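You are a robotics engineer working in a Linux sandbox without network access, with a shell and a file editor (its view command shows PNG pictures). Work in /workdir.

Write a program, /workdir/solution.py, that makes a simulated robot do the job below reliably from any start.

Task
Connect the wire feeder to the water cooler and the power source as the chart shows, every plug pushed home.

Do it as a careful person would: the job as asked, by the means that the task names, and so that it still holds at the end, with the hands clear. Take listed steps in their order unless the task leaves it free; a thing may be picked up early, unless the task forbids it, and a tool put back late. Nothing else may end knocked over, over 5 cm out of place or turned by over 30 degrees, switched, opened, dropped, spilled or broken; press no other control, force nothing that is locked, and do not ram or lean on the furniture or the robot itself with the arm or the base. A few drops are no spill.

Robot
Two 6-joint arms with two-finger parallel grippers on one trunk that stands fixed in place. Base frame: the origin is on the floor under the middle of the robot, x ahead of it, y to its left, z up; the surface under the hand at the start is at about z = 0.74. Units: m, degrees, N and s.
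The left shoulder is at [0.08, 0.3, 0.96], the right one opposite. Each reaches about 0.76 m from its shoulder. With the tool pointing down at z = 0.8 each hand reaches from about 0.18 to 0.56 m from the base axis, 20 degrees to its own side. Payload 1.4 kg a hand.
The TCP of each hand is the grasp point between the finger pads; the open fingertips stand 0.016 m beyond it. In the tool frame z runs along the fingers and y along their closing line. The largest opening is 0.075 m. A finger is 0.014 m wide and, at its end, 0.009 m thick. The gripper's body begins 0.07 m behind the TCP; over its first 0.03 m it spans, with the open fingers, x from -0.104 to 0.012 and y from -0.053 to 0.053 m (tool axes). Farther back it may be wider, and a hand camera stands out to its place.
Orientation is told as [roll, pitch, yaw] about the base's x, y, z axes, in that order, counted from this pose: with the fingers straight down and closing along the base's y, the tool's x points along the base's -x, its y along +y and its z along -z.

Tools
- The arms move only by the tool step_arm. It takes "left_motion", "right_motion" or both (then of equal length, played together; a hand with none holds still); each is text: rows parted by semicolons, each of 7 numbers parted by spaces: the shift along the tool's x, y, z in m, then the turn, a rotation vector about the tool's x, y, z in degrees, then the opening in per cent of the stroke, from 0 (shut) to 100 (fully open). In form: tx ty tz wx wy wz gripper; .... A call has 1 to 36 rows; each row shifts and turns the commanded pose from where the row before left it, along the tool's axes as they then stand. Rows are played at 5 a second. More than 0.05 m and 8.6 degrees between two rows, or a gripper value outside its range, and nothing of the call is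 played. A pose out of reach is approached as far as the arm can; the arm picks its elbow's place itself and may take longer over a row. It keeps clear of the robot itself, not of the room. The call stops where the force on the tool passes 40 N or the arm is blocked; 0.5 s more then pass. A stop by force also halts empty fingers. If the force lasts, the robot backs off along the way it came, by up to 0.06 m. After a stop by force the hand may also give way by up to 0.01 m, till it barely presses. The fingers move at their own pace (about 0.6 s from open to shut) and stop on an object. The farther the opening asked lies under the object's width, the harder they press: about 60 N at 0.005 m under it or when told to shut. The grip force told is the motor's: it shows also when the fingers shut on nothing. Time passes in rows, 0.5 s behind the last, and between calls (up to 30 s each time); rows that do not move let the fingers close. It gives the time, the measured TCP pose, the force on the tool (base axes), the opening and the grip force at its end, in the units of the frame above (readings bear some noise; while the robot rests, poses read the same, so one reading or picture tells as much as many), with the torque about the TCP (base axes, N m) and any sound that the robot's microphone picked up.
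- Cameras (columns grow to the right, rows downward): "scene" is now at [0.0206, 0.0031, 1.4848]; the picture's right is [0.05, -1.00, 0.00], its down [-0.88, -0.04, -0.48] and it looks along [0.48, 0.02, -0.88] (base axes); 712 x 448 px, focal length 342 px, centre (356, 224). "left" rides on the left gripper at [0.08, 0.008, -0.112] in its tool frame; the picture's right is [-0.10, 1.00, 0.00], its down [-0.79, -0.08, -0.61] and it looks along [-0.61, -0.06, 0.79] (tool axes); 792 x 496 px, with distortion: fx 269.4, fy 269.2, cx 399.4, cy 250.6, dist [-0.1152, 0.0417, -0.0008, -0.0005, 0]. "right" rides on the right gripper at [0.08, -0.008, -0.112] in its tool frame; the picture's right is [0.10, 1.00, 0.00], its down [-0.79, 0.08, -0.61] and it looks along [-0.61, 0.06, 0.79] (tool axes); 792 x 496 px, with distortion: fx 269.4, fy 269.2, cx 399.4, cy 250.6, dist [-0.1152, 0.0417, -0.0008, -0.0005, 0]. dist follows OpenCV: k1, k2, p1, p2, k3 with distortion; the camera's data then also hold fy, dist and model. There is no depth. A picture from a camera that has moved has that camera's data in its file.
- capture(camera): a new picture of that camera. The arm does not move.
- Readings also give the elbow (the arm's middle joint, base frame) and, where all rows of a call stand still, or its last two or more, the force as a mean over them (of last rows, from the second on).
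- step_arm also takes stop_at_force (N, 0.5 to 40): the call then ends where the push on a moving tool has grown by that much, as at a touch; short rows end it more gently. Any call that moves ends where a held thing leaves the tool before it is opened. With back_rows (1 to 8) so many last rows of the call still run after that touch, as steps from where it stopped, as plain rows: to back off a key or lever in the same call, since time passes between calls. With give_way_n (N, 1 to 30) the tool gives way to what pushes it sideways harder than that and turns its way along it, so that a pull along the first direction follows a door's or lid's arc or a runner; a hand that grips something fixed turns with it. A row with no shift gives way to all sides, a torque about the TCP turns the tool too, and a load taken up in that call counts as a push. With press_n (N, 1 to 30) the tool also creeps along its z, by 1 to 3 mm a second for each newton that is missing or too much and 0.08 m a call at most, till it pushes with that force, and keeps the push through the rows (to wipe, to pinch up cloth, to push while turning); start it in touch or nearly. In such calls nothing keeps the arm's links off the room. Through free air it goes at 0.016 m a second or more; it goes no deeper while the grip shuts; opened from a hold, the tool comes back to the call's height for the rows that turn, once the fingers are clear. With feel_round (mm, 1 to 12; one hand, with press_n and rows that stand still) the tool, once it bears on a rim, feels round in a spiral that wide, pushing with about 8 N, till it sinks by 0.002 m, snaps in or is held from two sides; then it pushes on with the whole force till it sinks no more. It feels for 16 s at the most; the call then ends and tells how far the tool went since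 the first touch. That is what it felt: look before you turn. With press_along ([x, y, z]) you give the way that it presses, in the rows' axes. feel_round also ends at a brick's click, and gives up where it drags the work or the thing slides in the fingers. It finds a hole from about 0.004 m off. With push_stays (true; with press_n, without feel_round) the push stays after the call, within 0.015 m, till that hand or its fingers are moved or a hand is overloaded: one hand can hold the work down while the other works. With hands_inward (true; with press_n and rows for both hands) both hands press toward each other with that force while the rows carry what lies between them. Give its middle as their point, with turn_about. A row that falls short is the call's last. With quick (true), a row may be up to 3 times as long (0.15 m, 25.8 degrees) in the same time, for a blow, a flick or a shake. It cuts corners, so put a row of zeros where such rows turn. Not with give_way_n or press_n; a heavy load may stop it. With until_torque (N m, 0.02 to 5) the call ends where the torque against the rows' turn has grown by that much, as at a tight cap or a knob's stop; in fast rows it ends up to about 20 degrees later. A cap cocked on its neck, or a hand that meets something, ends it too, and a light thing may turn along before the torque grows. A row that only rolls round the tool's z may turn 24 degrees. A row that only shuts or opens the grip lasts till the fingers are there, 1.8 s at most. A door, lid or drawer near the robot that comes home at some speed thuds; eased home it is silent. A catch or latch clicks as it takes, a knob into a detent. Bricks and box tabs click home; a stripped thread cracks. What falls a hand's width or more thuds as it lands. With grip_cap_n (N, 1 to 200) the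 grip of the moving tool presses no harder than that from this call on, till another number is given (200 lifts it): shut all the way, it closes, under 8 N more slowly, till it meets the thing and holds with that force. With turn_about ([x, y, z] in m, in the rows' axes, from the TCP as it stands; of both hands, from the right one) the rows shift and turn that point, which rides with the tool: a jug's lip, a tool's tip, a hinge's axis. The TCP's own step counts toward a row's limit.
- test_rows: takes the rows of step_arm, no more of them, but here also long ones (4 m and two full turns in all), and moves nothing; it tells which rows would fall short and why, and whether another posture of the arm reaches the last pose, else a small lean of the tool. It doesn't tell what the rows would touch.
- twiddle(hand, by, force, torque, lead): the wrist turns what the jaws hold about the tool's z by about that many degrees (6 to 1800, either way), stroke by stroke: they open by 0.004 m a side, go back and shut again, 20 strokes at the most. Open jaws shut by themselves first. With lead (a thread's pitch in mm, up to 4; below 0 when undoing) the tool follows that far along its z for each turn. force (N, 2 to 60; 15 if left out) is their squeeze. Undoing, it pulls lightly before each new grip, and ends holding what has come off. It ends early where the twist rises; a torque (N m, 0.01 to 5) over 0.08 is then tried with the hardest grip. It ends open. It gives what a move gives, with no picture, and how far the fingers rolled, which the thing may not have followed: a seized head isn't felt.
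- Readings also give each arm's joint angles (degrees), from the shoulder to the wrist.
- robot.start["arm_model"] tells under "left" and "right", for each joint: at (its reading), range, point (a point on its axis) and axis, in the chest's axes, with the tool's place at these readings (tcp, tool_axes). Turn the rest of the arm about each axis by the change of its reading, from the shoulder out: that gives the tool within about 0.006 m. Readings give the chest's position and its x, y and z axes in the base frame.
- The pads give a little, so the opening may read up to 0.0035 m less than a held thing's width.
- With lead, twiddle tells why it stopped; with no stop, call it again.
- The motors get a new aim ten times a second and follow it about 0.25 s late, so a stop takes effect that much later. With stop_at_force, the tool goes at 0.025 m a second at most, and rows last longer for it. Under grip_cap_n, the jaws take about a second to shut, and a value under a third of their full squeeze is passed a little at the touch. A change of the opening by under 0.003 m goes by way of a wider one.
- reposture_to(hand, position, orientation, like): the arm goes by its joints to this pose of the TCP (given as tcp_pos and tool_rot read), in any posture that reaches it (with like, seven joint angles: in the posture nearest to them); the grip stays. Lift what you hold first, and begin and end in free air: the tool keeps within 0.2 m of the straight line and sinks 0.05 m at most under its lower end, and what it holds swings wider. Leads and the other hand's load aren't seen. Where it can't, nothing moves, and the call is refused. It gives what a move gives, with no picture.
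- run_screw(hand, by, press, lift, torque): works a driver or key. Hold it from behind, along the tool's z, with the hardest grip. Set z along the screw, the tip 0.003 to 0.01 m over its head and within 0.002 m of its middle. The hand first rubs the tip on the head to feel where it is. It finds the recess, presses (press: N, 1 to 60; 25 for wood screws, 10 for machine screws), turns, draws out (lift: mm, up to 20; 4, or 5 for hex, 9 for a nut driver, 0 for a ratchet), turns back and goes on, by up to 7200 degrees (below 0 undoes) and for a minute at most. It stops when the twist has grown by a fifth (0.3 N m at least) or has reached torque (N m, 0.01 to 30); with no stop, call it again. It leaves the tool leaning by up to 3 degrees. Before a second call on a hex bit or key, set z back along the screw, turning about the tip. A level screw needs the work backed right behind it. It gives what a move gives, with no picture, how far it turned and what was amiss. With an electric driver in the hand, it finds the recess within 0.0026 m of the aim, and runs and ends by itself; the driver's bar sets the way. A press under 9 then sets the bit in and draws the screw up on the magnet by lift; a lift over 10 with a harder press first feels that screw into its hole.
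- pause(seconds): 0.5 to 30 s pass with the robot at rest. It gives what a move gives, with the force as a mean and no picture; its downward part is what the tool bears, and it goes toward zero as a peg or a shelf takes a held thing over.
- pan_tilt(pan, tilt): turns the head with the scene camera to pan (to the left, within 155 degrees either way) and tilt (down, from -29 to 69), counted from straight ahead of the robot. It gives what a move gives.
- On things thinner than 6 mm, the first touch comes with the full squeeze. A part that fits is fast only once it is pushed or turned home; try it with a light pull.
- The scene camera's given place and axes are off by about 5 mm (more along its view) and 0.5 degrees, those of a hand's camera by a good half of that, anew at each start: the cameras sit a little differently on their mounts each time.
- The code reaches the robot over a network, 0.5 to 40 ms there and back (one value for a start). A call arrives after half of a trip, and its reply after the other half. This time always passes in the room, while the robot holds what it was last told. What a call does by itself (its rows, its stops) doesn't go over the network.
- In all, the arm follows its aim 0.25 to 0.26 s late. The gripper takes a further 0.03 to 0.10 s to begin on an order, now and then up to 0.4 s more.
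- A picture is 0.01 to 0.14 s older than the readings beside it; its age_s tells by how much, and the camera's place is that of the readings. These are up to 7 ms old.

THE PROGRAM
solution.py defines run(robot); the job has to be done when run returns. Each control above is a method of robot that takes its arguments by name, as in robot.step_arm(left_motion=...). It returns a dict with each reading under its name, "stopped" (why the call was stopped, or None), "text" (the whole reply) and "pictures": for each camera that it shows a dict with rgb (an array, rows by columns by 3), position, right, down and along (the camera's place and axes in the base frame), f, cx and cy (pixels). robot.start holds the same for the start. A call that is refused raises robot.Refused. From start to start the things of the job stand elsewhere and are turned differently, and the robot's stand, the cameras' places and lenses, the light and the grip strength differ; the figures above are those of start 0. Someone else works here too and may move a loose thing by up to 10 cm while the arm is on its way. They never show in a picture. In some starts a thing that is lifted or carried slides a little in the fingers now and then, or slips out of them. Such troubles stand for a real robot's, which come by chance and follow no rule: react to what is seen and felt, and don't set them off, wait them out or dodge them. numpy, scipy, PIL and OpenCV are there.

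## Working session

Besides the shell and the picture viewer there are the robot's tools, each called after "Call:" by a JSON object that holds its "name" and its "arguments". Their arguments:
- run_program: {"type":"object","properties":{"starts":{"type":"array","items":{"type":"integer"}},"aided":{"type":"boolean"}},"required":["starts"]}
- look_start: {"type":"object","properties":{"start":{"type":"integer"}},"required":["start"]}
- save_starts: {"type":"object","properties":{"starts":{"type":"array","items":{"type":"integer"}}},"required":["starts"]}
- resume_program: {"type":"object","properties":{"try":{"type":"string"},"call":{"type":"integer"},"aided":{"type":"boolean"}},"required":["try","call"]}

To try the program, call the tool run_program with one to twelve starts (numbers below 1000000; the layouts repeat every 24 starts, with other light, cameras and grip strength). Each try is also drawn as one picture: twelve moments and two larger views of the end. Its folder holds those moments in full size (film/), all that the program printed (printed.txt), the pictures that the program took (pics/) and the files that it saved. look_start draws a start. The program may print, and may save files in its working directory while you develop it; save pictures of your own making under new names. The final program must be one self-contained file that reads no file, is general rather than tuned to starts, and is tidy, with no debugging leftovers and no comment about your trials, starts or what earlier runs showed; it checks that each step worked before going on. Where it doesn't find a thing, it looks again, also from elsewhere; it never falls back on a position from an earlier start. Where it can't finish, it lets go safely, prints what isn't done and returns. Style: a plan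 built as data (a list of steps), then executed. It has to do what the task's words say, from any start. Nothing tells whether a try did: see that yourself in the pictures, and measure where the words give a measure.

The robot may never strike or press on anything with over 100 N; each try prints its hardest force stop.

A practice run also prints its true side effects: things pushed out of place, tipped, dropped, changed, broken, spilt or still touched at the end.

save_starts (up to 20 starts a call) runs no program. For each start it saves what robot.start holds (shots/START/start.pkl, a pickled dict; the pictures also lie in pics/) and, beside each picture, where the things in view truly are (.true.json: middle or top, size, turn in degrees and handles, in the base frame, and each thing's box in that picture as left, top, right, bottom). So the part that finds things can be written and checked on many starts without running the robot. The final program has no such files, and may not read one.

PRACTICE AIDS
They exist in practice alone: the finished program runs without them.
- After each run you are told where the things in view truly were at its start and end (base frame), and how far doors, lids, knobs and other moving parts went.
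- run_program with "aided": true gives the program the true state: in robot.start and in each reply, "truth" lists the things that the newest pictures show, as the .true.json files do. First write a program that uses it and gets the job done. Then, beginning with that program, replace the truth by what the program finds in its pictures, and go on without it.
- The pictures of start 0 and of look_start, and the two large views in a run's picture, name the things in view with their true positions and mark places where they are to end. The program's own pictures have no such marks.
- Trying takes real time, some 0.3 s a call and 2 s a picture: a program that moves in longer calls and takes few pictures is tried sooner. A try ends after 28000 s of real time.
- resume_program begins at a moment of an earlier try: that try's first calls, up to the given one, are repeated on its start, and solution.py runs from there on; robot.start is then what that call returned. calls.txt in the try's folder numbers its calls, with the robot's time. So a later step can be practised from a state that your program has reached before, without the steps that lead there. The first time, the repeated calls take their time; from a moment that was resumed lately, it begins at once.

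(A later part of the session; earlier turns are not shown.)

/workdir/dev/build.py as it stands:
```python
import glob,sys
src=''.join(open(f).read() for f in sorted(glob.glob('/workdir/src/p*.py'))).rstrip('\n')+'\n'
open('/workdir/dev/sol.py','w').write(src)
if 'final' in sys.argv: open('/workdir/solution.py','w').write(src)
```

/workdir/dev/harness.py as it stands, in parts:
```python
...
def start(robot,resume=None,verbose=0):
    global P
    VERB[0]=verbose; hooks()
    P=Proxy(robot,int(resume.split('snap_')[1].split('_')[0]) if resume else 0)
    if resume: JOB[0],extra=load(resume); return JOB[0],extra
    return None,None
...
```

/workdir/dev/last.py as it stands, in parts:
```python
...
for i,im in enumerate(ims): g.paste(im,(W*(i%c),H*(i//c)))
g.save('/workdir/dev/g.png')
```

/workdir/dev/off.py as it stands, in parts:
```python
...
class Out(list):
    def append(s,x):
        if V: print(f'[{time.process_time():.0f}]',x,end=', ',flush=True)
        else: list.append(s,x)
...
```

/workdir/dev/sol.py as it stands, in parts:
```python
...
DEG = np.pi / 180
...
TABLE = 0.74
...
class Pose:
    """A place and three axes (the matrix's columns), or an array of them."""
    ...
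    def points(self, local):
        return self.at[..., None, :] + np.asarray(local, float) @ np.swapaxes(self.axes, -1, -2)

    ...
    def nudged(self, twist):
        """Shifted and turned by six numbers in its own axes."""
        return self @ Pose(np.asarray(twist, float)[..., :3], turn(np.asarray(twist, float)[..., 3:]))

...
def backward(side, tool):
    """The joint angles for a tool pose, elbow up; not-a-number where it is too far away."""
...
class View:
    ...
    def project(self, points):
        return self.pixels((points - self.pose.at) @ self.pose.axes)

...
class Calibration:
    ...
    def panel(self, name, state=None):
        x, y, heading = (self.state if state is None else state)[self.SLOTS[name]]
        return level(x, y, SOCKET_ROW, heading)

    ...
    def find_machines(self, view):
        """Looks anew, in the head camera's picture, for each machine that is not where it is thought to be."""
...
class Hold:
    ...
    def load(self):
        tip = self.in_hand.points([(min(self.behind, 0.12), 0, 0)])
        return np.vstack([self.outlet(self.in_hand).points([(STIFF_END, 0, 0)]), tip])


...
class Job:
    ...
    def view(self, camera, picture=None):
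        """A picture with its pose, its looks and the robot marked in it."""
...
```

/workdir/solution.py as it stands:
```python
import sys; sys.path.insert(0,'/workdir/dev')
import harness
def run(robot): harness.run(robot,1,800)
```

```bash
cd /workdir; cat dev/lay.py; cat dev/sm.py; ls runs | tail -12; ls shots | tr '\n' ' '
```

```text
import sys; sys.path.insert(0,'/workdir/dev')
from e1 import *
for n in range(24):
    st=true_state(n); T={}
    for cam in('scene','left','right'):
        for t in truth(n,cam): T[(t['name'],tuple(np.round(t.get('centre',[0]),2)))]=t
    import pickle
    class R: pass
    r=R(); r.start=pickle.load(open(f'/workdir/shots/{n}/start.pkl','rb')); job=Job(r); C=job.calibration; C.find_machines(job.view('scene',r.start['pictures']['scene']))
    F=C.panel('feeder'); I=F.inverse(); s=f'{n:2d} F {F.at[0]:.2f} {F.at[1]:+.2f} {F.heading/DEG:+3.0f} |'
    for m in('cooler','power'):
        p=I@C.panel(m); s+=f' {-p.at[0]*100:+2.0f} {p.at[1]*100:+3.0f} {p.heading/DEG:+3.0f} |'
    for c in('blue','green','red','grey','black'):
        ps=sorted([I.points([k[1]])[0] for k in T if k[0]==c+' plug'],key=lambda p:-p[1]); s+=' '+c[:2]+' '+' '.join(f'{-p[0]*100:.0f}/{p[1]*100:+.0f}' for p in ps)
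    print(s)
"""compact log: sm.py run [from_call [to_call]]"""
import sys,re,glob
C='-c' in sys.argv; A=[a for a in sys.argv if a!='-c']
for d in sorted(glob.glob('/workdir/runs/'+A[1])):
    lo=int(A[2]) if len(A)>2 else 0; hi=int(A[3]) if len(A)>3 else 1e9
    print('#####',d.split('/')[-1],end=''); 
    for l in open(d+'/log.txt'):
        m=re.match(r'\[(\d+) (\d+)s\] (.*)',l)
        if not m:
            if 'sol.py' in l or 'Error' in l: print('\n',l.rstrip()[-60:],end='')
            continue
        n,t,s=int(m[1]),m[2],m[3].strip()
        if not lo<=n<=hi: continue
        if s.startswith('=='): w=s.split(); print(f'\n{w[1]} {t}s:',end='')
        elif s.startswith('hold'): print(f' [{n}]',re.sub(r' match| l4[678]| s(53|50|62)\b| r0| l0','',s[5:].split(' T(')[0]),end='')
        elif s.startswith('BLIND'): print(' blind',end='')
        elif s.startswith('nohold'): print(f' [{n}] NOHOLD',end='')
        elif s.startswith('draw'): print(' draw',end='')
        elif s.startswith('down'): print(' down',end='')
        elif s.startswith('carry') and C: print(' >'+s[6:],end='')
        elif s.startswith('shut'):
            z=float(re.search(r'tool err \[([^\]]*)\]',s)[1].split()[2])
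            if z>3.5: print(f' high{z:.0f}',end='')
        elif s.startswith('!!'): print(' !!',s.split(': ',1)[-1].replace('the force on the tool passed its limit at','').replace('a move was stopped in','')[:48].split('(the')[0]+';',end='')
        elif s.startswith('push'): w=s.split(); print(f' push{w[1]}{n}'+(f' roll{w[3]}' if w[3]!='0' else ''),end='')
        elif s.startswith('tips'): print(f' x{s.count("(")}',end='')
        elif s.startswith('| heard'): print(' '+s[9:].upper().replace('SNAP','ok'),end='')
        elif s.startswith('| stopped') and ('touch' in s or 'grown' in s or 'push' in s): print(' touch',end='')
        elif 'out of reach' in s: print(' SHORT',end='')
    print()
019_start10
019_start2
019_start22
019_start3
019_start5
019_start7
019_start9
020_start12
021_start1
021_start2
021_start5
021_start7
0 1 10 11 12 13 14 15 16 17 18 19 2 20 21 22 23 3 4 5 6 7 8 9 
```

```bash
cd /workdir; cat src/p2_*.py
```

```text
# ------------------------------------------------------------------------------ pictures

# Corners (mm, tool frame, from the pad) of the two convex pieces of a finger, and of the gripper.
FINGER_PIECES = MM * np.array([
    [(-7, 0, 14), (6, 0, 15), (6, 3, 15), (-7, 3, 14), (-26, 0, -14), (7, 0, -14), (7, 7, -14), (-26, 7, -14)],
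    [(-26, 0, -14), (7, 0, -14), (7, 7, -14), (-26, 7, -14), (-55, 0, -56), (9, 0, -56), (9, 26, -56), (-55, 26, -56)]])
GRIPPER_PIECES = MM * np.array([grid((-60, 8), (-46, 46), (-86, -66)), grid((-75, -14), (-32, 32), (-170, -84))])
FINGER_OUTLINE = MM * np.array([(-38.5, 0, -32), (-7, 0, 13.8), (6, 0, 14.6), (6, 2.7, 14.6), (7, 6.9, -13.6),
                                (7.5, 18.2, -42)])
RANDOM = np.random.default_rng(0)


def sample(image, uv):
    uv = np.asarray(uv, np.float32)
    flat = uv.reshape(-1, 2)
    rows = np.resize(flat, (-(-len(flat) // 1024), 1024, 2))
    out = cv2.remap(image, rows, None, cv2.INTER_LINEAR, borderMode=cv2.BORDER_REPLICATE)
    return out.reshape((-1,) + image.shape[2:])[:len(flat)].reshape(uv.shape[:-1] + image.shape[2:])


def ramp(value, low, high):
    return np.clip((value - low) / (high - low), 0, 1)


def smooth(image, reach):
    small = cv2.resize(image, None, fx=0.25, fy=0.25, interpolation=cv2.INTER_AREA)
    return cv2.resize(cv2.GaussianBlur(small, (0, 0), reach / 4), image.shape[::-1])


def fill_hull(mask, uv, value=1):
    hull = cv2.convexHull(np.rint(np.clip(uv, -4000, 4000) * 16).astype(np.int32))
    cv2.fillConvexPoly(mask, hull, value, cv2.LINE_8, 4)


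class View:
    """A picture with its camera's lens and pose (x right, y down, z along the view)."""

    def __init__(self, camera, picture):
        self.camera = camera
        self.rgb = np.asarray(picture["rgb"], np.float32)
        self.size = np.array(self.rgb.shape[1::-1])
        self.focal = np.array([picture["f"], picture.get("fy", picture["f"])])
        self.centre = np.array([picture["cx"], picture["cy"]]) - 0.5
        self.lens = np.array(picture.get("dist", np.zeros(5)), float)
        axes = np.array([picture["right"], picture["down"], picture["along"]], float).T
        self.read = self.pose = Pose(np.array(picture["position"], float), Rotation.from_matrix(axes).as_matrix())
        self.shade = cv2.GaussianBlur(np.log(self.rgb.min(2) + 25), (0, 0), 0.7)
        self.robot = np.zeros(self.rgb.shape[:2], np.uint8)
        self.looks = {}

    def pixels(self, local):
        """Where points given in the camera's frame fall, and whether that is inside the picture."""
        flat = local[..., :2] / np.maximum(local[..., 2:], 0.005)
        r2 = np.minimum((flat ** 2).sum(-1, keepdims=True), 5)
        k1, k2, p1, p2 = self.lens[:4]
        skew = np.array([p2, p1])
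        bent = flat * (1 + k1 * r2 + k2 * r2 ** 2 + 2 * (flat @ skew)[..., None]) + skew * r2
        uv = bent * self.focal + self.centre
        return uv, (local[..., 2] > 0.02) & (uv > 2).all(-1) & (uv < self.size - 3).all(-1)

    def project(self, points):
        return self.pixels((points - self.pose.at) @ self.pose.axes)

    def rays_at(self, uv):
        matrix = np.array([[self.focal[0], 0, self.centre[0]], [0, self.focal[1], self.centre[1]], [0, 0, 1]])
        flat = cv2.undistortPoints(np.asarray(uv, float).reshape(-1, 1, 2), matrix, self.lens).reshape(uv.shape)
        return np.concatenate([flat, np.ones_like(flat[..., :1])], -1) @ self.pose.axes.T

    def rays(self, step):
        """The direction of every step-th pixel's ray."""
        return self.rays_at(np.dstack(np.meshgrid(*((np.arange(n // step) + 0.5) * step - 0.5 for n in self.size))))

    def enlarged(self, small):
        return cv2.resize(small.astype(np.uint8), tuple(int(n) for n in self.size), interpolation=cv2.INTER_NEAREST)

    def mark_hand(self, mount, opening):
        """Marks the pixels that the camera's own gripper covers."""
        finger = FINGER_PIECES + [0, opening / 2, 0]
        for piece in [*finger, *(finger * [1, -1, 1]), *GRIPPER_PIECES]:
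            fill_hull(self.robot, self.pixels((piece - mount.at) @ mount.axes)[0])

    def mark_balls(self, centres, radii):
        local = (centres - self.pose.at) @ self.pose.axes
        for uv, depth, radius in zip(self.pixels(local)[0], local[:, 2], radii):
            if depth > 0.05 and np.abs(uv).max() < 2000:
                cv2.circle(self.robot, (int(uv[0]), int(uv[1])), int(self.focal[0] * radius / depth), 1, -1)

    def mark_trunk(self):
        rays = self.rays(2)
        self.robot |= self.enlarged(np.any([box.hit_by(self.pose.at, rays) < np.inf for box in TRUNK[:2]], 0))

    def classify(self):
        """For each look a map from 0 to 1, judged against the colour of the wooden bench."""
        logs = np.log(cv2.GaussianBlur(self.rgb, (0, 0), 0.6) + 10)
        tint = np.dstack([logs[..., 0] - logs[..., 1], logs[..., 2] - logs[..., 1], logs[..., 1]])
        rays = self.rays(4)
        ground = self.pose.at + rays * ((TABLE - self.pose.at[2]) / np.minimum(rays[..., 2:], -1e-3))
        near = (np.hypot(ground[..., 0] - 0.3, ground[..., 1]) < 0.55) & (self.robot[2::4, 2::4] == 0)
        bench = tint[2::4, 2::4][near if near.sum() > 200 else self.robot[2::4, 2::4] == 0]
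        wood = np.array([0.17, -0.28, 5.0])
        for width in (0.15, 0.1, 0.06):
            close = np.hypot(*(bench - wood)[:, :2].T) < width
            if close.sum() > 20:
                wood = np.median(bench[close], 0)
        red, blue, bright = np.moveaxis(tint - wood.astype(np.float32), -1, 0)
        woody = ramp(np.hypot(red, blue), 0.17, 0.08)
        reach = self.focal[0] * (0.025 if self.camera == "scene" else 0.06)
        bright = bright - smooth(bright * woody ** 4, reach) / (smooth(woody ** 4, reach) + 0.01)
        speck = cv2.getStructuringElement(cv2.MORPH_ELLIPSE, (5, 5))
        bluish = ramp(blue - 0.5 * red, 0.38, 0.72) * ramp(red, -0.1, -0.25)
        colourless = ramp(np.hypot(red + 0.1, blue - 0.15), 0.3, 0.2) * ramp(cv2.dilate(bluish, speck), 0.7, 0.3)
        neutral = colourless * ramp(blue - red - 0.25 * np.minimum(bright + 0.2, 0), 0.07, 0.22)
        dark = cv2.morphologyEx(ramp(bright, -0.05, -0.3) * neutral, cv2.MORPH_CLOSE, speck)
        self.looks = {
            "red": ramp(red, 0.2, 0.6) * ramp(blue, -0.45, -0.2),
            "green": ramp(red + 0.5 * blue, -0.2, -0.55) * ramp(red, -0.2, -0.45) * ramp(blue, 0.2, 0.0),
            "blue": bluish,
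            "brass": ramp(blue, -0.08, -0.3) * ramp(np.abs(red), 0.45, 0.25),
            "light": neutral * (1 - dark),
            "dark": neutral * dark,
            "neutral": neutral,
            "wood": woody * ramp(bright, -0.9, -0.55),
        }
        contrast = self.shade - smooth(self.shade, reach)
        self.looks.update(paper=ramp(contrast, -0.05, 0.2), ink=ramp(contrast, -0.05, -0.4))

    def evidence(self, hidden, doubt):
        """For each look, a map that is positive where a pixel has it and 0 where it is hidden."""
        return {look: np.where(hidden, np.float32(0), share - doubt) for look, share in self.looks.items()}


def climb(score, starts, spread, rounds=7, keep=12, brood=25):
    """Searches for the highest score, from many starts and then ever closer round the best."""
    crowd = np.atleast_2d(starts)
    for shrink in 0.65 ** np.arange(rounds):
        best = crowd[np.argsort(-score(crowd))[:keep]]
        young = np.repeat(best, brood * keep // len(best), 0)
        crowd = np.vstack([best, young + shrink * RANDOM.normal(size=young.shape) * spread])
    marks = score(crowd)
    return crowd[np.argmax(marks)], marks.max()


def outline(corners, step):
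    """Points along a line through the corners, each with a second one a little farther on."""
    points = []
    for a, b in zip(corners[:-1], corners[1:]):
        count = max(1, round(np.linalg.norm(b - a) / step))
        at = a + (np.arange(count)[:, None] + 0.5) / count * (b - a)
        points.append(np.stack([at, at + 0.01 * step * unit(b - a)], 1))
    return np.vstack(points)


def edge_normals(view, edges):
    """The edges' pixels, the normals from their dark side to their bright side, and which are in view."""
    uv, inside = view.pixels(edges)
    along = unit(uv[:, 1] - uv[:, 0] + 1e-12)
    return uv[:, 0], np.stack([-along[:, 1], along[:, 0]], -1), inside[:, 0]


def fit_edges(view, edges_at, information, x, spans, hidden=None):
    """Finds the x that lays the model edges_at(x) on the picture's edges; x's prior is about zero.

    Returns x, the information on it, and the numbers of edge points that match and that are in view.
    """
    for span in spans:
        uv, normal, usable = edge_normals(view, edges_at(x))
        if hidden is not None:
            usable &= sample(hidden, uv) == 0
        offsets = np.arange(-span - 1, span + 1.01, 0.5)
        profile = sample(view.shade, uv[:, None] + normal[:, None] * offsets[:, None])
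        rise, offsets = profile[:, 2:] - profile[:, :-2], offsets[2:-2]
        peak = np.argmax(rise[:, 1:-1] * np.exp(-0.5 * (offsets / span) ** 2), 1)
        before, top, after = (rise[np.arange(len(uv)), peak + k] for k in range(3))
        found = usable & (top > 0.04) & (top >= before) & (top >= after)
        shift = offsets[peak] + 0.25 * (before - after) / np.minimum(before - 2 * top + after, -1e-6)

        def misfit(at):
            return (((view.pixels(edges_at(at)[:, 0])[0] - uv) * normal).sum(1) - shift)[found]

        error = misfit(x)
        slope = np.stack([(misfit(x + 1e-5 * e) - error) / 1e-5 for e in np.eye(len(x))], 1)
        for _ in range(4):
            weight = 0.5 / (1 + (error / (0.4 * span)) ** 2) ** 2
            total = information + slope.T @ (slope * weight[:, None])
            step = np.linalg.solve(total, -slope.T @ (weight * error) - information @ x)
            x, error = x + step, error + slope @ step
    return x, total, int((np.abs(error) < 0.9).sum()), int(usable.sum())
```

```bash
cd /workdir; python3 dev/build.py; cat > dev/mont.py <<'E'
import sys,pickle; sys.path.insert(0,'/workdir/dev')
from sol import *
tiles=[]
for n in map(int,sys.argv[1:]):
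    class R: pass
    r=R(); r.start=pickle.load(open(f'/workdir/shots/{n}/start.pkl','rb')); job=Job(r); C=job.calibration; v=job.view('scene',r.start['pictures']['scene']); C.find_machines(v)
    F=C.panel('feeder'); s=0.0018
    yy,xx=np.meshgrid(np.arange(0.6,-0.6,-s),np.arange(0.02,-0.34,-s))
    p=F.points(np.stack([xx,yy,0*xx],-1).reshape(-1,3)).reshape(xx.shape+(3,)); p[...,2]=TABLE+0.006
    uv,_=v.project(p); im=cv2.remap(v.rgb,uv.astype(np.float32),None,cv2.INTER_CUBIC).clip(0,255).astype(np.uint8)
    cv2.putText(im,str(n),(5,25),0,0.8,(255,255,0),2); tiles.append(im)
while len(tiles)%2: tiles.append(0*tiles[0])
cv2.imwrite('/workdir/dev/g.png',np.vstack([np.hstack(tiles[i:i+2]) for i in range(0,len(tiles),2)])[...,::-1])
E
OMP_NUM_THREADS=1 timeout 300 python3 dev/mont.py 0 1 2 3 4 5 6 7 8 9 10 11; cp dev/g.png dev/g1.png;  OMP_NUM_THREADS=1 timeout 300 python3 dev/mont.py 12 13 14 15 16 17 18 19 20 21 22 23
```

```text
(no output)
```

View /workdir/dev/g1.png

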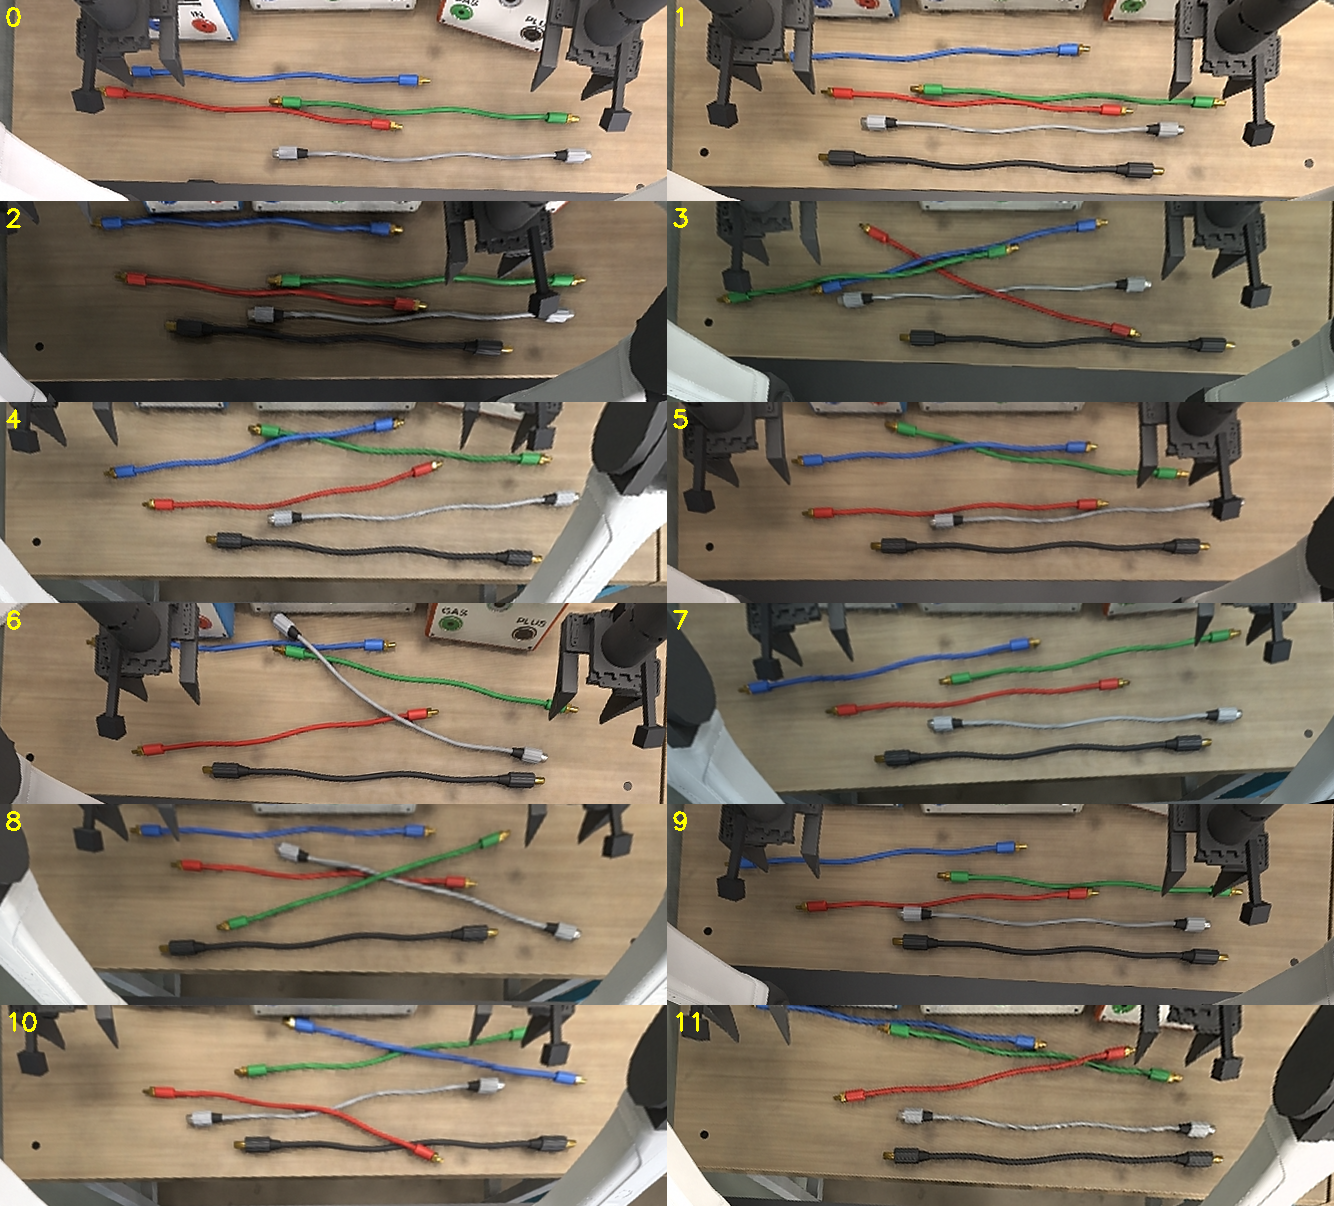

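View /workdir/dev/g.png

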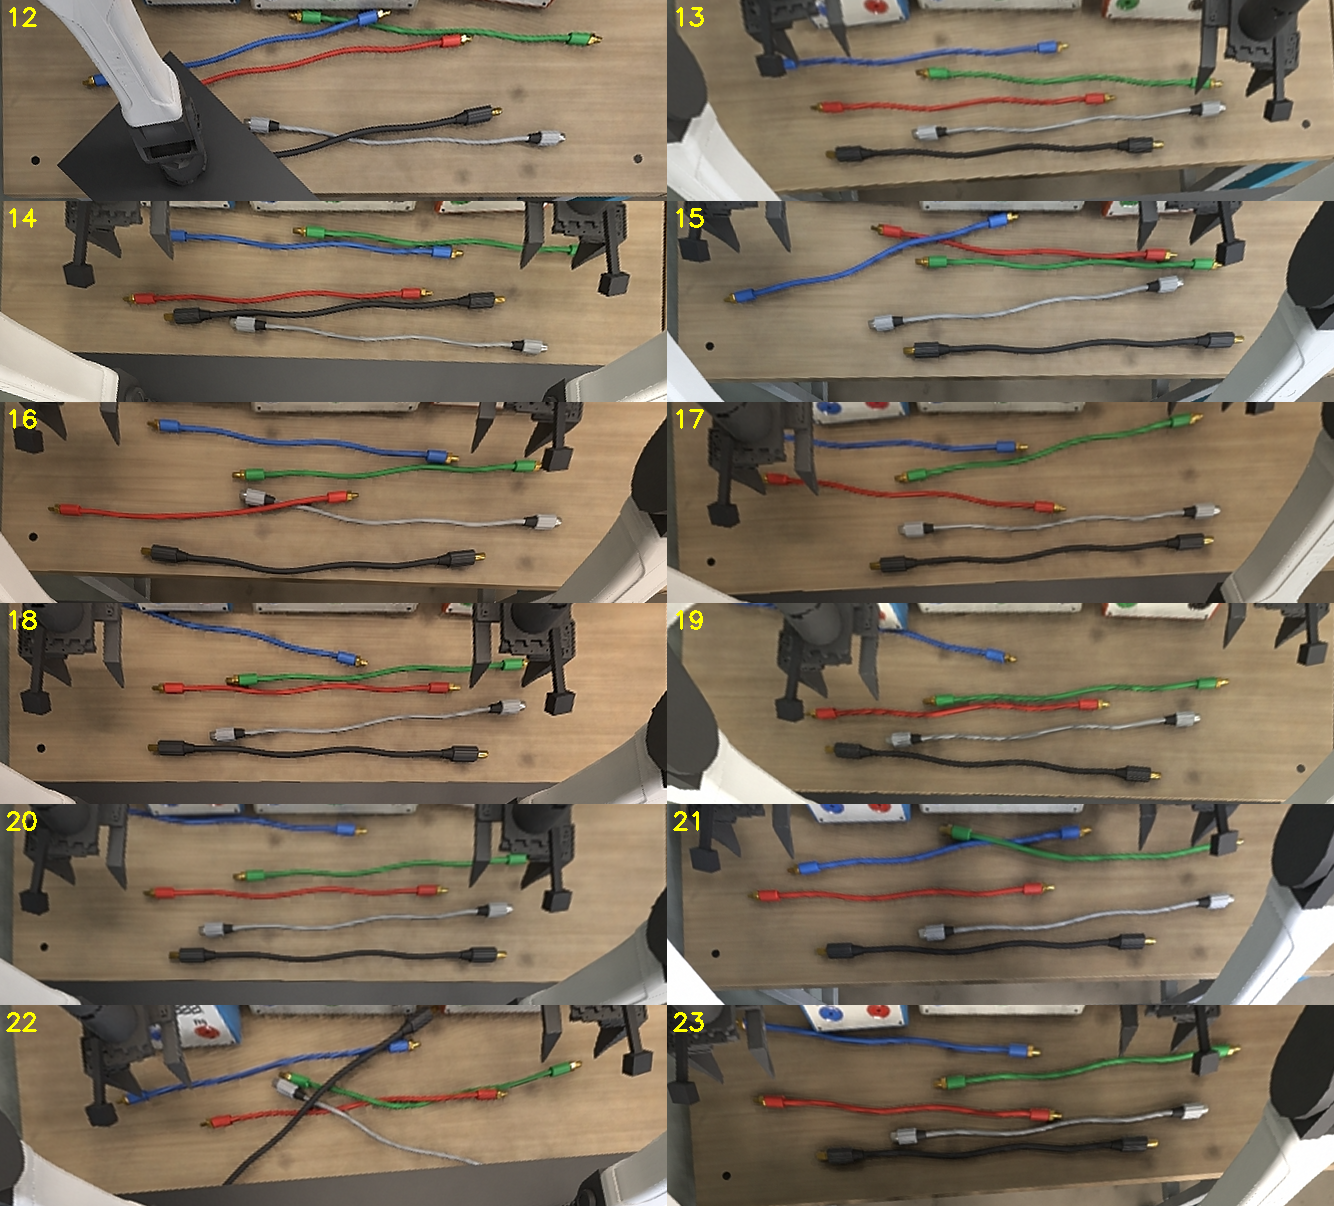

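```bash
cd /workdir; python3 dev/sm.py '021*'; grep -h -E "push |tips" runs/021_start7/log.txt | cut -c1-1500; cat dev/off.py
```

```text
##### 021_start1
black 24s: [10] L~f 26/+29@87 s34 l20 m2 0.82 down [23] L!f 22/+47@88 m14 0.73 draw [31] R~p 24/+2@-101 s34 flip m2 0.68 down [44] R!p 16/-51@-70 m14 0.76 pushLf52 !! the plug did not click home; x62 down [122] L!f 20/+49@74 m14 0.77 pushLf130 ok x14 pushRp149 roll50 !!  row 2 (right hand):  40 N ; x29 down [187] R!p 14/-49@-70 m9 0.68 pushRp195 roll45 ok x14
green 325s: [213] L~f 14/+8@91 s80 flip m0 0.78 down [226] L!f 23/+48@100 m14 0.81 draw [234] R~p 13/+7@-77 s28 flip m3 0.53 down [247] R!p 29/-49@-89 r-7 m12 0.76 pushLf255 ok x29 pushRp289 roll-45 ok x35
grey 505s:
##### 021_start2
black 24s: [10] L~f 21/+26@86 s34 flip l-20 m2 0.90 down [23] L!f 22/+46@89 m14 0.91 draw [31] R~p 23/-2@-92 s34 flip m2 0.74 down THUD [44] NOHOLD draw [46] R~p 25/+28@-129 s154 flip l40 r30 m-26 0.00 !! it is not where it was seen; [50] R~p 25/+28@-129 s154 flip l40 r30 m-25 0.00 SHORT !! it is not where it was seen; [54] R~p 25/+28@-129 s154 flip l40 r30 m-25 0.00 !! it is not where it was seen; [58] R~p 25/+28@-129 s154 flip l40 r30 m-26 0.00 SHORT !! it is not where it was seen; [62] R~p 25/+28@-124 s154 flip l40 r30 m-22 0.00 !! it is not where it was seen; [66] R~p 25/+28@-129 s154 flip l40 r30 m-26 0.00 !! it is not where it was seen; [70] R~p 25/+28@-124 s154 flip l40 r30 m-20 0.00 !! it is not where it was seen; [74] R~p 25/+28@-129 s154 flip l40 r30 m-25 0.00 !! it is not where it was seen; [78] R~p 24/+29@-129 s166 flip l40 r30 m-28 0.00 !! it is not where it was seen; [82] R~p 25/+28@-129 s154 flip l40 r30 m-26 0.00 !! it is not where it was seen; [86] R~p 25/+28@-124 s154 flip l40 r30 m-20 0.00 !! it is not where it was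 seen; [90] R~p 25/+28@-129 s154 flip l40 r30 m-25 0.00 SHORT !! it is not where it was seen; [97] NOHOLD draw [99] R~p 21/+33@-139 s190 flip l40 r30 m-20 0.00 SHORT high5 down !! there is no clear way; down down
green 344s: [118] L~f 12/+1@91 s92 flip m-1 0.82 blind down [131] L!f 23/+49@99 m13 0.87 draw [139] R~p 16/+17@-62 s176 l-20 m-9 0.66 high4
##### 021_start5
black 23s: [10] L~f 24/+20@89 s34 flip l-20 m2 0.84 down [23] L!f 22/+49@89 m14 0.74 draw [31] R~p 24/-0@-93 s34 flip l-20 m2 0.74 down [44] R!p 16/-48@-64 m12 0.69 high4 pushLf52 roll-5 ok x22 pushRp79 roll45 !! the plug did not click home; x39 down [126] R!p 14/-48@-66 m12 0.68 pushRp134 roll45 ok x13
green 251s: [151] L~f 4/+13@86 s80 flip r30 m-7 0.78 high7 down [164] L!f 21/+50@103 m13 0.79 draw [172] R~p 16/+4@-85 s28 flip m-10 0.66 down [185] R!p 18/-49@-74 m13 0.71 THUD THUD pushLf193 ok x14 pushRp212 roll10 !! the plug did not find the socket; x46 down [266] R!p 19/-35@-86 m-6 0.78 high11
##### 021_start7
black 24s: [10] L~f 26/+19@92 s34 l20 m2 0.83 down [23] L!f 22/+47@89 m14 0.72 draw [31] R~p 24/-0@-93 s34 flip m2 0.73 down [44] R!p 16/-52@-72 m12 0.76 pushLf52 !! the plug did not find the socket; x46 down [106] L!f 21/+48@74 m14 0.75 pushLf114 ok x15 pushRp134 roll50 ok x13
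green 249s: [151] L~f 12/+8@100 s28 l-20 m2 0.71 down [164] L!f 22/+36@97 m14 0.75 draw [172] R~p 13/+7@-77 s28 flip l20 m2 0.73 down [185] NOHOLD draw
   File "/workdir/dev/sol.py", line 1952, in run
   File "/workdir/dev/sol.py", line 1931, in connect
   File "/workdir/dev/sol.py", line 1864, in attempt
   File "/workdir/dev/sol.py", line 1890, in next_move
   File "/workdir/dev/sol.py", line 1874, in take_end
   File "/workdir/dev/sol.py", line 1750, in draw_straight
   File "/workdir/dev/sol.py", line 1587, in go
   File "/workdir/dev/sol.py", line 1142, in route
   File "/workdir/dev/sol.py", line 1177, in detour
   File "/workdir/dev/sol.py", line 1151, in vias
   File "/workdir/dev/sol.py", line 1132, in straight
   File "/workdir/dev/sol.py", line 174, in toward
   File "/workdir/dev/sol.py", line 128, in turn_vector
     raise LinAlgError("SVD did not converge")
 numpy.linalg.LinAlgError: SVD did not converge
[52 113s] push Lf roll 0 held [-0.   0.  -3.7] T(0 -0.6 2.0) tilt 89
[98 170s]    tips (-14.5 0.4 2.6 -1N)(-14.2 1.4 1.1 0N)(-2.1 0.3 1.2 -0N)(1.8 1.4 -0.9 3N)(-1.8 0.9 2.7 4N)(2.1 1.1 -0.8 4N)(-1.7 0.5 2.9 1N)(2.2 1.3 -1.2 2N)(-0.7 0.4 1.8 3N)(2.1 2.4 -0.1 5N)(-0.6 0.9 3.4 2N)(2.2 0.6 -1.5 3N)(-1.3 -0.5 3.0 1N)(2.2 0.9 -0.5 3N)(-1.3 1.9 2.6 1N)(1.8 1.6 -0.6 6N)(-0.0 -0.1 4.2 -3N)(2.4 -0.1 -1.0 5N)(-1.7 0.4 2.3 4N)(1.8 0.8 -0.2 3N)(-1.6 1.6 3.8 4N)(2.0 1.0 0.6 4N)(-0.9 0.5 4.3 1N)(2.2 0.4 0.0 4N)(-0.8 1.5 3.4 2N)(2.0 1.8 0.4 5N)(-1.3 0.7 3.8 2N)(2.1 1.3 1.1 6N)(-0.8 -0.9 4.8 2N)(2.2 -0.3 0.3 3N)(-1.4 1.5 2.6 1N)(1.9 1.7 1.6 4N)(-0.5 -0.7 5.4 1N)(2.1 -0.2 1.7 2N)(-0.9 1.2 3.6 4N)(2.1 1.5 2.2 3N)(-1.5 0.0 4.7 1N)(2.2 0.4 1.9 5N)(-0.9 -0.8 6.6 2N)(2.2 0.3 1.8 5N)(-1.9 2.6 3.6 4N)(2.1 3.2 3.2 4N)(-2.2 0.3 6.3 2N)(2.1 0.0 2.4 2N)(-1.7 0.4 5.6 3N)(2.1 0.9 2.5 3N)
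[114 201s] push Lf roll 0 held [ 0.1  0.  -3.2] T(-1 -0.1 1.6) tilt 92
[129 219s]    tips (-15.8 1.5 -1.1 1N)(-14.6 0.5 0.3 2N)(-13.7 0.4 1.7 -2N)(-2.6 0.9 4.5 2N)(2.9 0.8 -0.2 3N)(6.8 3.7 -1.5 6N)(11.4 3.9 -2.1 6N)(16.0 4.3 -1.5 4N)(18.0 4.6 -2.3 9N)(18.9 4.7 -2.2 10N)(21.7 5.0 -1.3 14N)(21.8 5.6 -2.0 16N)(26.1 5.9 -0.6 16N)(28.0 5.9 -1.0 18N)(23.9 3.3 -3.3 6N)
[134 229s] push Rp roll 50 held [-1.4  0.  -2.2] T(5 -0.7 -0.2) tilt 91
[147 244s]    tips (-13.5 -0.2 1.6 1N)(-13.6 -0.9 1.6 1N)(-3.4 -0.1 2.4 2N)(2.3 0.8 0.6 4N)(4.8 0.1 1.2 6N)(7.3 0.3 1.4 3N)(9.9 0.0 1.5 5N)(11.2 0.3 1.2 10N)(11.2 0.3 1.2 10N)(13.1 0.4 1.6 13N)(13.7 0.7 1.5 17N)(18.2 -0.8 2.0 13N)(16.2 1.1 0.5 7N)
"""offline: the whole job with ideal arms and a follow-the-leader rope. off.py [-v] starts"""
import sys; sys.path.insert(0,'/workdir/dev')
from e1 import *
import sol, harness as H, pickle, time, re
V='-v' in sys.argv
STEP=0.01
class FB:
    def __init__(s,W): s.W=W; s.im={}
    def plugs(s,lead):
        c=[k for k in LEADS if LEADS[k] is lead][0]; return [(s.W.plug(c,e),0.7) for e in (0,1) if (c,e) not in s.W.fixed]
    def sighting(s,lead,plug,match):
        c=[k for k in LEADS if LEADS[k] is lead][0]; r=s.W.rope[c]
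        if np.linalg.norm(r[0]-plug.at[:2])>0.01: r=r[::-1]
        on=np.arange(lead.pin+0.014,lead.length-0.004,0.008); behind=np.r_[on,lead.length+SPINE_STEP*np.arange(1,37)]
        S=np.arange(len(r))*STEP; f=lambda b:np.stack([np.interp(b,S,r[:,0]),np.interp(b,S,r[:,1])],-1)
        p=f(behind); d=f(behind-0.01)-f(behind+0.01)
        p[:len(on)]=plug.at[:2]-on[:,None]*plug.ahead[:2]; d[:len(on)]=plug.ahead[:2]
        return Sighting(plug,match,level(p[:,0],p[:,1],TABLE+np.where(behind<lead.length,lead.radius,lead.cable_radius),np.arctan2(d[:,1],d[:,0])),behind,np.ones(len(behind),bool),s)
    def lost_ends(s,lead): return []
    def shows(s,look,points):
        if look not in s.im:
            im=-np.ones((1000,1000),np.float32)
            for c in LEADS:
                if LEADS[c].look==look: cv2.polylines(im,[np.rint(s.W.rope[c]*500+[200,500]).astype(np.int32)],False,1.0,5)
            s.im[look]=im
        return sample(s.im[look],points[...,:2]*500+[200,500])
    clutter=Bench.clutter
class World:
    def __init__(s,n,job):
        T={}
        for cam in('scene','left','right'):
            for t in truth(n,cam): T[(t['name'],tuple(np.round(t.get('centre',[0]),2)))]=t
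        F=job.calibration.panel('feeder'); s.rope={}; s.fixed={}
        for c,l in LEADS.items():
            ps=sorted([np.array(k[1][:2]) for k in T if k[0]==c+' plug'],key=lambda p:-p@F.axes[:2,1])
            if len(ps)<2: ps=[ps[0]+0.52*F.axes[:2,1],ps[0]]
            m=(ps[0]+ps[-1])/2; d=unit(ps[-1]-ps[0]); N=round((CABLE_LENGTH+2*l.length)/STEP)+1
            s.rope[c]=m+(np.arange(N)-(N-1)/2)[:,None]*STEP*d
    def fine(s,c): r=s.rope[c]; return np.vstack([r,(r[1:]+r[:-1])/2])
    def plug(s,c,e):
        r=s.rope[c][::1-2*e]; d=r[0]-r[6]; return level(*r[0],TABLE+LEADS[c].radius,np.arctan2(d[1],d[0]))
    def drag(s,c,e,spine,behind):
        r=s.rope[c][::1-2*e]; k=max(round(behind/STEP)+3,9)
        r[:k]=spine.at[:2]+(behind-np.arange(k)*STEP)[:,None]*unit(spine.ahead[:2])
        if (c,1-e) in s.fixed:
            a,b=r[k-1].copy(),r[-9].copy(); ta=unit(r[k-1]-r[k-2]); tb=unit(r[-8]-r[-9]); t=np.linspace(0,1,len(r)-9-k+2)[:,None]; L=len(t)*STEP*1.1
            r[k-1:-8]=(2*t**3-3*t**2+1)*a+(t**3-2*t**2+t)*L*ta+(3*t**2-2*t**3)*b+(t**3-t**2)*L*tb
        else:
            for i in range(k,len(r)): r[i]=r[i-1]+STEP*unit(unit(r[i]-r[i-1])+0.15*unit(r[i-1]-r[i-2]))
class Out(list):
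    def append(s,x):
        if V: print(f'[{time.process_time():.0f}]',x,end=', ',flush=True)
        else: list.append(s,x)
def run(n):
    class R: Refused=Exception
    r=R(); r.start=pickle.load(open(f'/workdir/shots/{n}/start.pkl','rb')); job=Job(r); H.JOB[0]=job; job.arms=list(SIDES)
    job.look('scene',r.start['pictures']['scene']); st=true_state(n); job.calibration.state[:9]=np.where(st!=0,st,job.calibration.state[:9]); W=World(n,job); out=Out(); B=job.body; rows=[0]
    for s in SIDES: B.read[s]=forward(s,PARKED)
    def end(h): return int(own_side(h.colour,h.machine)=='right')
    def play(paths,**k):
        for poses in zip(*paths.values()):
            rows[0]+=1
            for s,p in zip(paths,poses):
                a=B.read[s]
                for t in (0.33,0.66,1):
                    B.read[s]=B.aim[s]=a.toward(p,t); h=job.holds.get(s)
                    W.fixed={**{(c,int(own_side(c,m)=='right')):1 for c,m in job.seated},**{(x.colour,end(x)):1 for x in job.holds.values()}}
                    if h: W.drag(h.colour,end(h),job.tool(s)@h.in_hand,h.behind)
    B.play=play; cur=[None]
    def grip(s,o): B.grip[s]=o; B.opening[s]=o or 2*cur[0].radius-0.002
    B.set_grip=grip
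    job.look=lambda *a,**k:None
    def bench(cam):
        W.fixed={**{(c,int(own_side(c,m)=='right')):1 for c,m in job.seated},**{(x.colour,end(x)):1 for x in job.holds.values()}}; return FB(W)
    job.bench=bench
    def aim(h): cur[0]=h; out.append(H.hs(h).split(' match')[0] if V else H.hs(h)[:2]); return h
    job.aim_again=aim
    def push(side,lead,mouth,plug): job.glide(side,mouth.moved(lead.pin*mouth.ahead)@plug.inverse()); out.append('IN')
    job.push_home=push
    go=job.go
    def go2(goals):
        if V and set(goals)&set(job.holds): out.append('>'+' '.join(H.ts(s,t) for s,t in goals.items()))
        go(goals)
    job.go=go2
    ds=job.draw_straight; job.draw_straight=lambda h:(out.append('draw'),ds(h))
    sol.MOVES=12; sol.print=lambda *a:out.append('!!'+a[0][-14:])
    t=time.process_time()
    for a,*d in make_plan()[1:7]:
        out.append(('\n  ' if V else '| ')+d[0]); getattr(job,a)(*d)
    print(n,len(job.seated),f'{time.process_time()-t:.0f}s rows {rows[0]}',(', ' if V else ' ').join(out),flush=True)
for n in sys.argv[1:]:
    if n!='-v': run(int(n))
```

```bash
cd /workdir; cat > dev/jl.py <<'E'
"""joint lags: jl.py run side from to"""
import sys,pickle; sys.path.insert(0,'/workdir/dev')
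from sol import *
np.set_printoptions(precision=2,suppress=True,linewidth=200)
L=pickle.load(open(f'/workdir/runs/{sys.argv[1]}/log.pkl','rb')); side=sys.argv[2]; a,b=int(sys.argv[3]),int(sys.argv[4])
def rd(r): return Pose(np.array(r[side+'_tcp_pos']),Rotation.from_euler('xyz',r[side+'_tool_rot'],degrees=True).as_matrix()@np.diag([-1.,1,-1]))
aim=None
for n,name,kw,r in L:
    if name!='step_arm' or n<a or n>b: continue
    p=rd(r)
    if aim is None: aim=p; q0=backward(side,p); print('q',q0/DEG); continue
    for row in kw.get(side+'_motion','').split(';'):
        if row: v=np.array(row.split(),float); aim=aim.nudged(np.r_[v[:3],v[3:6]*DEG])
    qc,qr=backward(side,aim),backward(side,p)
    print(n,'cmd',(qc-q0)/DEG,'read',(qr-q0)/DEG,'lag',(qc-qr)/DEG,'F',np.array(r[side+'_contact_force']))
E
python3 dev/jl.py 021_start7 left 52 66; python3 dev/jl.py 021_start7 left 114 128 | cut -d' ' -f1- | sed 's/cmd.*read/read/'
```

```text
q [ 50.09  48.36  84.17  12.04 122.58  35.13]
54 cmd [ 0.04  0.24 -0.02 -0.23  0.38  0.09] read [-0.    0.25 -0.04 -0.08  0.31  0.28] lag [ 0.04 -0.01  0.02 -0.15  0.07 -0.19] F [ 0.   1.9 -0.9]
55 cmd [-0.86  1.7  -2.71  0.41 -0.09 -1.01] read [-0.92  1.93 -3.01  0.5  -0.16 -0.59] lag [ 0.06 -0.23  0.29 -0.08  0.06 -0.42] F [ 0.3  0.7 -0.7]
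56 cmd [-1.5   2.54 -4.34  0.9  -0.47 -1.61] read [-1.45  2.69 -4.39  1.45 -0.76 -1.14] lag [-0.05 -0.15  0.05 -0.56  0.3  -0.47] F [-3.3  2.8 -0.6]
57 cmd [-0.98  1.56 -2.78  0.56 -0.16 -1.12] read [-1.03  1.69 -2.98  0.71 -0.34 -0.74] lag [ 0.05 -0.12  0.2  -0.15  0.18 -0.38] F [-3.3  4.3 -0.1]
58 cmd [-1.57  2.55 -4.56  1.07 -0.51 -1.68] read [-1.5   2.92 -5.19  2.43 -0.95 -1.19] lag [-0.07 -0.38  0.63 -1.35  0.44 -0.49] F [-4.2  3.2 -0.4]
59 cmd [-0.99  1.57 -2.75  0.52 -0.17 -1.13] read [-1.01  1.74 -3.14  0.82 -0.32 -0.72] lag [ 0.02 -0.17  0.4  -0.31  0.16 -0.41] F [-1.1  2.7  0. ]
60 cmd [-1.61  2.51 -4.4   0.93 -0.53 -1.72] read [-1.59  2.74 -4.6   1.68 -1.18 -1.71] lag [-0.02 -0.23  0.2  -0.76  0.64 -0.01] F [-2.4 -0.3 -0.3]
61 cmd [-1.03  1.53 -2.58  0.37 -0.19 -1.16] read [-1.05  1.96 -3.09  0.32 -0.25 -1.07] lag [ 0.02 -0.43  0.51  0.05  0.06 -0.1 ] F [-2.7  2.8 -0.9]
62 cmd [-1.66  2.35 -4.26  0.93 -0.56 -1.76] read [-1.61  2.5  -4.36  1.67 -1.01 -1.58] lag [-0.05 -0.15  0.1  -0.74  0.45 -0.18] F [-5.   4.1  0.1]
63 cmd [-1.03  1.39 -2.62  0.55 -0.19 -1.17] read [-1.1   1.72 -3.04  0.48 -0.27 -1.11] lag [ 0.06 -0.33  0.42  0.06  0.08 -0.05] F [-1.6  3.  -0.4]
64 cmd [-1.58  2.47 -4.54  1.12 -0.51 -1.69] read [-1.46  2.97 -4.92  1.85 -0.9  -1.5 ] lag [-0.12 -0.5   0.38 -0.73  0.39 -0.19] F [-3.   2.9 -0.6]
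65 cmd [-1.    1.49 -2.72  0.57 -0.17 -1.14] read [-0.95  1.81 -3.12  0.48 -0.27 -1.01] lag [-0.05 -0.32  0.4   0.09  0.1  -0.13] F [-1.1  2.8 -0.9]
66 cmd [-1.66  2.31 -4.23  0.94 -0.56 -1.76] read [-1.53  2.71 -4.67  1.74 -1.05 -1.53] lag [-0.14 -0.4   0.44 -0.81  0.49 -0.23] F [-3.3  2.6 -1. ]
q [ 50.4   49.09  83.89  12.31 123.4   35.73]
116 read [-0.17 -0.18  0.07 -0.33 -0.49 -0.64] lag [-0.05 -0.17  0.16 -0.18  0.06  0.19] F [-1.8  3.3 -1.5]
117 read [-0.21 -0.28  0.09 -0.5  -0.45 -0.65] lag [-0.07 -0.24  0.3  -0.18  0.07  0.4 ] F [ 2.  -0.9 -2. ]
118 read [-1.19  0.65 -2.04 -0.16 -0.96 -1.23] lag [-0.06  0.23 -0.14  0.25  0.04  0.27] F [-2.   2.5 -0.1]
119 read [-1.76  1.97 -3.63  0.12 -1.61 -1.83] lag [-0.07  0.2  -0.22  0.05  0.36  0.32] F [-2.7  2.  -0.5]
120 read [-2.11  2.61 -4.48  0.5  -1.24 -1.56] lag [-0.2  -0.21  0.14 -3.81  1.9  -0.  ] F [-5.8  5.9 -2.2]
121 read [-2.58  3.05 -5.03  0.05 -1.75 -1.83] lag [-0.27 -0.4   0.59 -3.82  2.06 -0.25] F [-5.9  3.7 -1.6]
122 read [-2.99  3.41 -5.53 -0.4  -1.98 -2.21] lag [-0.25 -0.07 -0.08 -3.09  2.04 -0.24] F [-3.7 -0.6 -0.3]
123 read [-3.23  3.88 -6.59  0.5  -2.27 -2.42] lag [-0.42  0.01 -0.2  -3.58  2.08 -0.4 ] F [-9.   3.4 -0.2]
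124 read [-3.36  4.04 -7.08  0.95 -2.47 -2.66] lag [-0.47  0.18 -0.15 -4.01  2.16 -0.33] F [-10.1   3.5   2. ]
125 read [-3.54  4.35 -7.8   1.24 -2.43 -3.12] lag [-0.67 -0.11  0.13 -6.79  3.48  0.05] F [-13.8   4.7  -1. ]
126 read [-3.57  4.58 -8.25  1.79 -2.37 -3.05] lag [-0.88 -0.08 -0.13 -7.01  3.24 -0.24] F [-15.6   4.2   3. ]
127 read [-3.9   4.68 -8.23  0.76 -2.48 -3.04] lag [-0.91 -0.26 -0.2  -8.77  4.72 -0.3 ] F [-16.1   2.8   1.1]
128 read [-4.28  5.08 -9.53  2.11 -3.35 -3.23] lag [-0.88 -0.21 -0.09 -9.58  5.33 -0.45] F [-17.9   3.    1.8]
```

```bash
cd /workdir; ls runs/021_start7/snap*push* runs/021_start5/snap*push* runs/021_start1/snap*push*; cat dev/x3.py | head -30; grep -h -E "push |tips" runs/021_start5/log.txt | tail -4 | cut -c1-1200
```

```text
runs/021_start1/snap_052_push.pkl
runs/021_start1/snap_130_push.pkl
runs/021_start1/snap_149_push.pkl
runs/021_start1/snap_195_push.pkl
runs/021_start1/snap_255_push.pkl
runs/021_start1/snap_289_push.pkl
runs/021_start5/snap_052_push.pkl
runs/021_start5/snap_079_push.pkl
runs/021_start5/snap_134_push.pkl
runs/021_start5/snap_193_push.pkl
runs/021_start5/snap_212_push.pkl
runs/021_start7/snap_052_push.pkl
runs/021_start7/snap_114_push.pkl
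runs/021_start7/snap_134_push.pkl
import harness as H
from harness import *
def by_truth(job,side,lead,held):
    job.look(side); pl=job.tool(side)@held; job.watch(other(side),pl); c=pl.at-pl.ahead*lead.length/2; t=tplug(job.hold.colour,c)
    e=(np.array(t['centre'])-c)@job.tool(side).axes; say('truth',np.round((np.array(t['centre'])-c)@pl.axes*1e3,1),t['tilt'])
    e=e-held.ahead*(e@held.ahead)*0.0
    return held.moved(e*[1,0,1])
def prelay(job,colour):
    lead=LEADS[colour]; bench=job.bench('scene'); F=job.calibration.panel('feeder'); rooms={s:job.room(s) for s in job.arms}
    S=[bench.sighting(lead,p,m) for p,m in bench.plugs(lead) if m>PLUG_MATCH]; s=min(S,key=lambda s:(F.inverse()@s.plug).at[1])
    hold=max([h for h in moving_holds(rooms['right'],colour,s) if h.behind<lead.length and h.spine.ahead@s.plug.ahead>0],key=lambda h:h.merit)
    tgt=F@level(-0.09,-0.53,hold.spine.at[2]-SOCKET_ROW,-70*DEG); say('prelay',hs(hold),room_to_grasp(rooms['right'],tgt,hold.radius,hold.lean,hold.roll))
    try: job.pick_up(hold); job.hold=replace(job.hold,spine=tgt)
    except Setback as e: say('!!',e)
    job.clear_hands()
def run(robot):
    Job.see_plug_in_hand=by_truth; sol.TRIES=3; Job.prelay=prelay
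    tk=Job.takers
    Job.takers=lambda j,rooms,c:[t for t in tk(j,rooms,c) if t[1]=='feeder' or (c,'feeder') in j.seated]
    sol.make_plan=lambda colours:[('connect','green')]*2+[('connect','grey')]*2+[('prelay','black')]+[('connect','black')]*2
    H.run(robot,1,1100)
[193 341s] push Lf roll 0 held [ 0.7  0.  -2.3] T(3 -1.9 0.7) tilt 87
[207 359s]    tips (-15.1 0.1 2.5 2N)(-14.4 -0.4 1.8 2N)(-14.3 1.2 1.3 1N)(-2.3 1.5 3.0 3N)(2.7 2.9 0.2 6N)(7.2 3.7 1.3 6N)(8.6 4.4 1.5 8N)(8.9 4.8 1.3 9N)(10.3 5.1 1.8 10N)(10.8 5.3 1.9 14N)(12.8 5.8 2.5 13N)(13.4 6.2 2.6 19N)(17.4 6.4 3.0 20N)(13.0 3.8 0.5 1N)
[212 368s] push Rp roll 10 held [-3.2  0.  -2.6] T(6 -0.6 0.1) tilt 92
[258 425s]    tips (-16.0 0.4 -2.0 2N)(-13.4 -1.2 1.9 -1N)(-5.0 -1.4 1.3 3N)(-0.6 -0.6 -1.0 4N)(-5.1 -1.4 4.4 2N)(-2.0 -0.7 -0.8 3N)(-6.1 -1.8 0.6 1N)(-2.5 -0.5 -0.3 3N)(-7.9 -1.7 3.8 2N)(-1.9 -0.4 -0.9 3N)(-7.6 0.9 2.3 1N)(-2.8 -1.0 0.0 3N)(-8.4 -2.2 1.3 3N)(-4.0 -1.5 0.8 2N)(-9.9 1.8 -0.6 2N)(-3.8 -0.3 0.6 2N)(-9.6 -3.5 1.2 2N)(-4.6 -3.4 -4.6 4N)(-10.3 -3.6 -1.4 2N)(-5.0 -3.7 -3.3 4N)(-9.8 0.8 0.3 2N)(-4.2 0.8 0.1 2N)(-10.8 -1.5 -0.8 3N)(-5.1 -4.1 -1.8 5N)(-9.9 -1.5 3.2 3N)(-4.8 -2.3 0.9 3N)(-12.3 -1.6 2.2 2N)(-4.8 0.8 2.0 3N)(-10.9 1.1 1.7 2N)(-4.8 -1.4 1.9 3N)(-10.6 -0.4 -0.9 2N)(-4.6 1.0 -3.0 5N)(-11.2 -2.1 -0.6 2N)(-4.3 -1.9 -2.0 2N)(-11.6 0.1 -2.7 2N)(-4.2 1.3 -0.1 1N)(-12.4 -2.3 1.0 2N)(-5.2 -2.6 -1.3 2N)(-12.0 2.7 -1.8 2N)(-5.2 0.5 -1.8 2N)(-11.8 -2.0 3.4 2N)(-5.2 -0.8 1.3 1N)(-10.7 2.8 1.8 1N)(-4.1 0.4 -1.5 3N)(-11.6 1.2 -1.5 3N)(-5.4 2.4 2.2 2N)
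```

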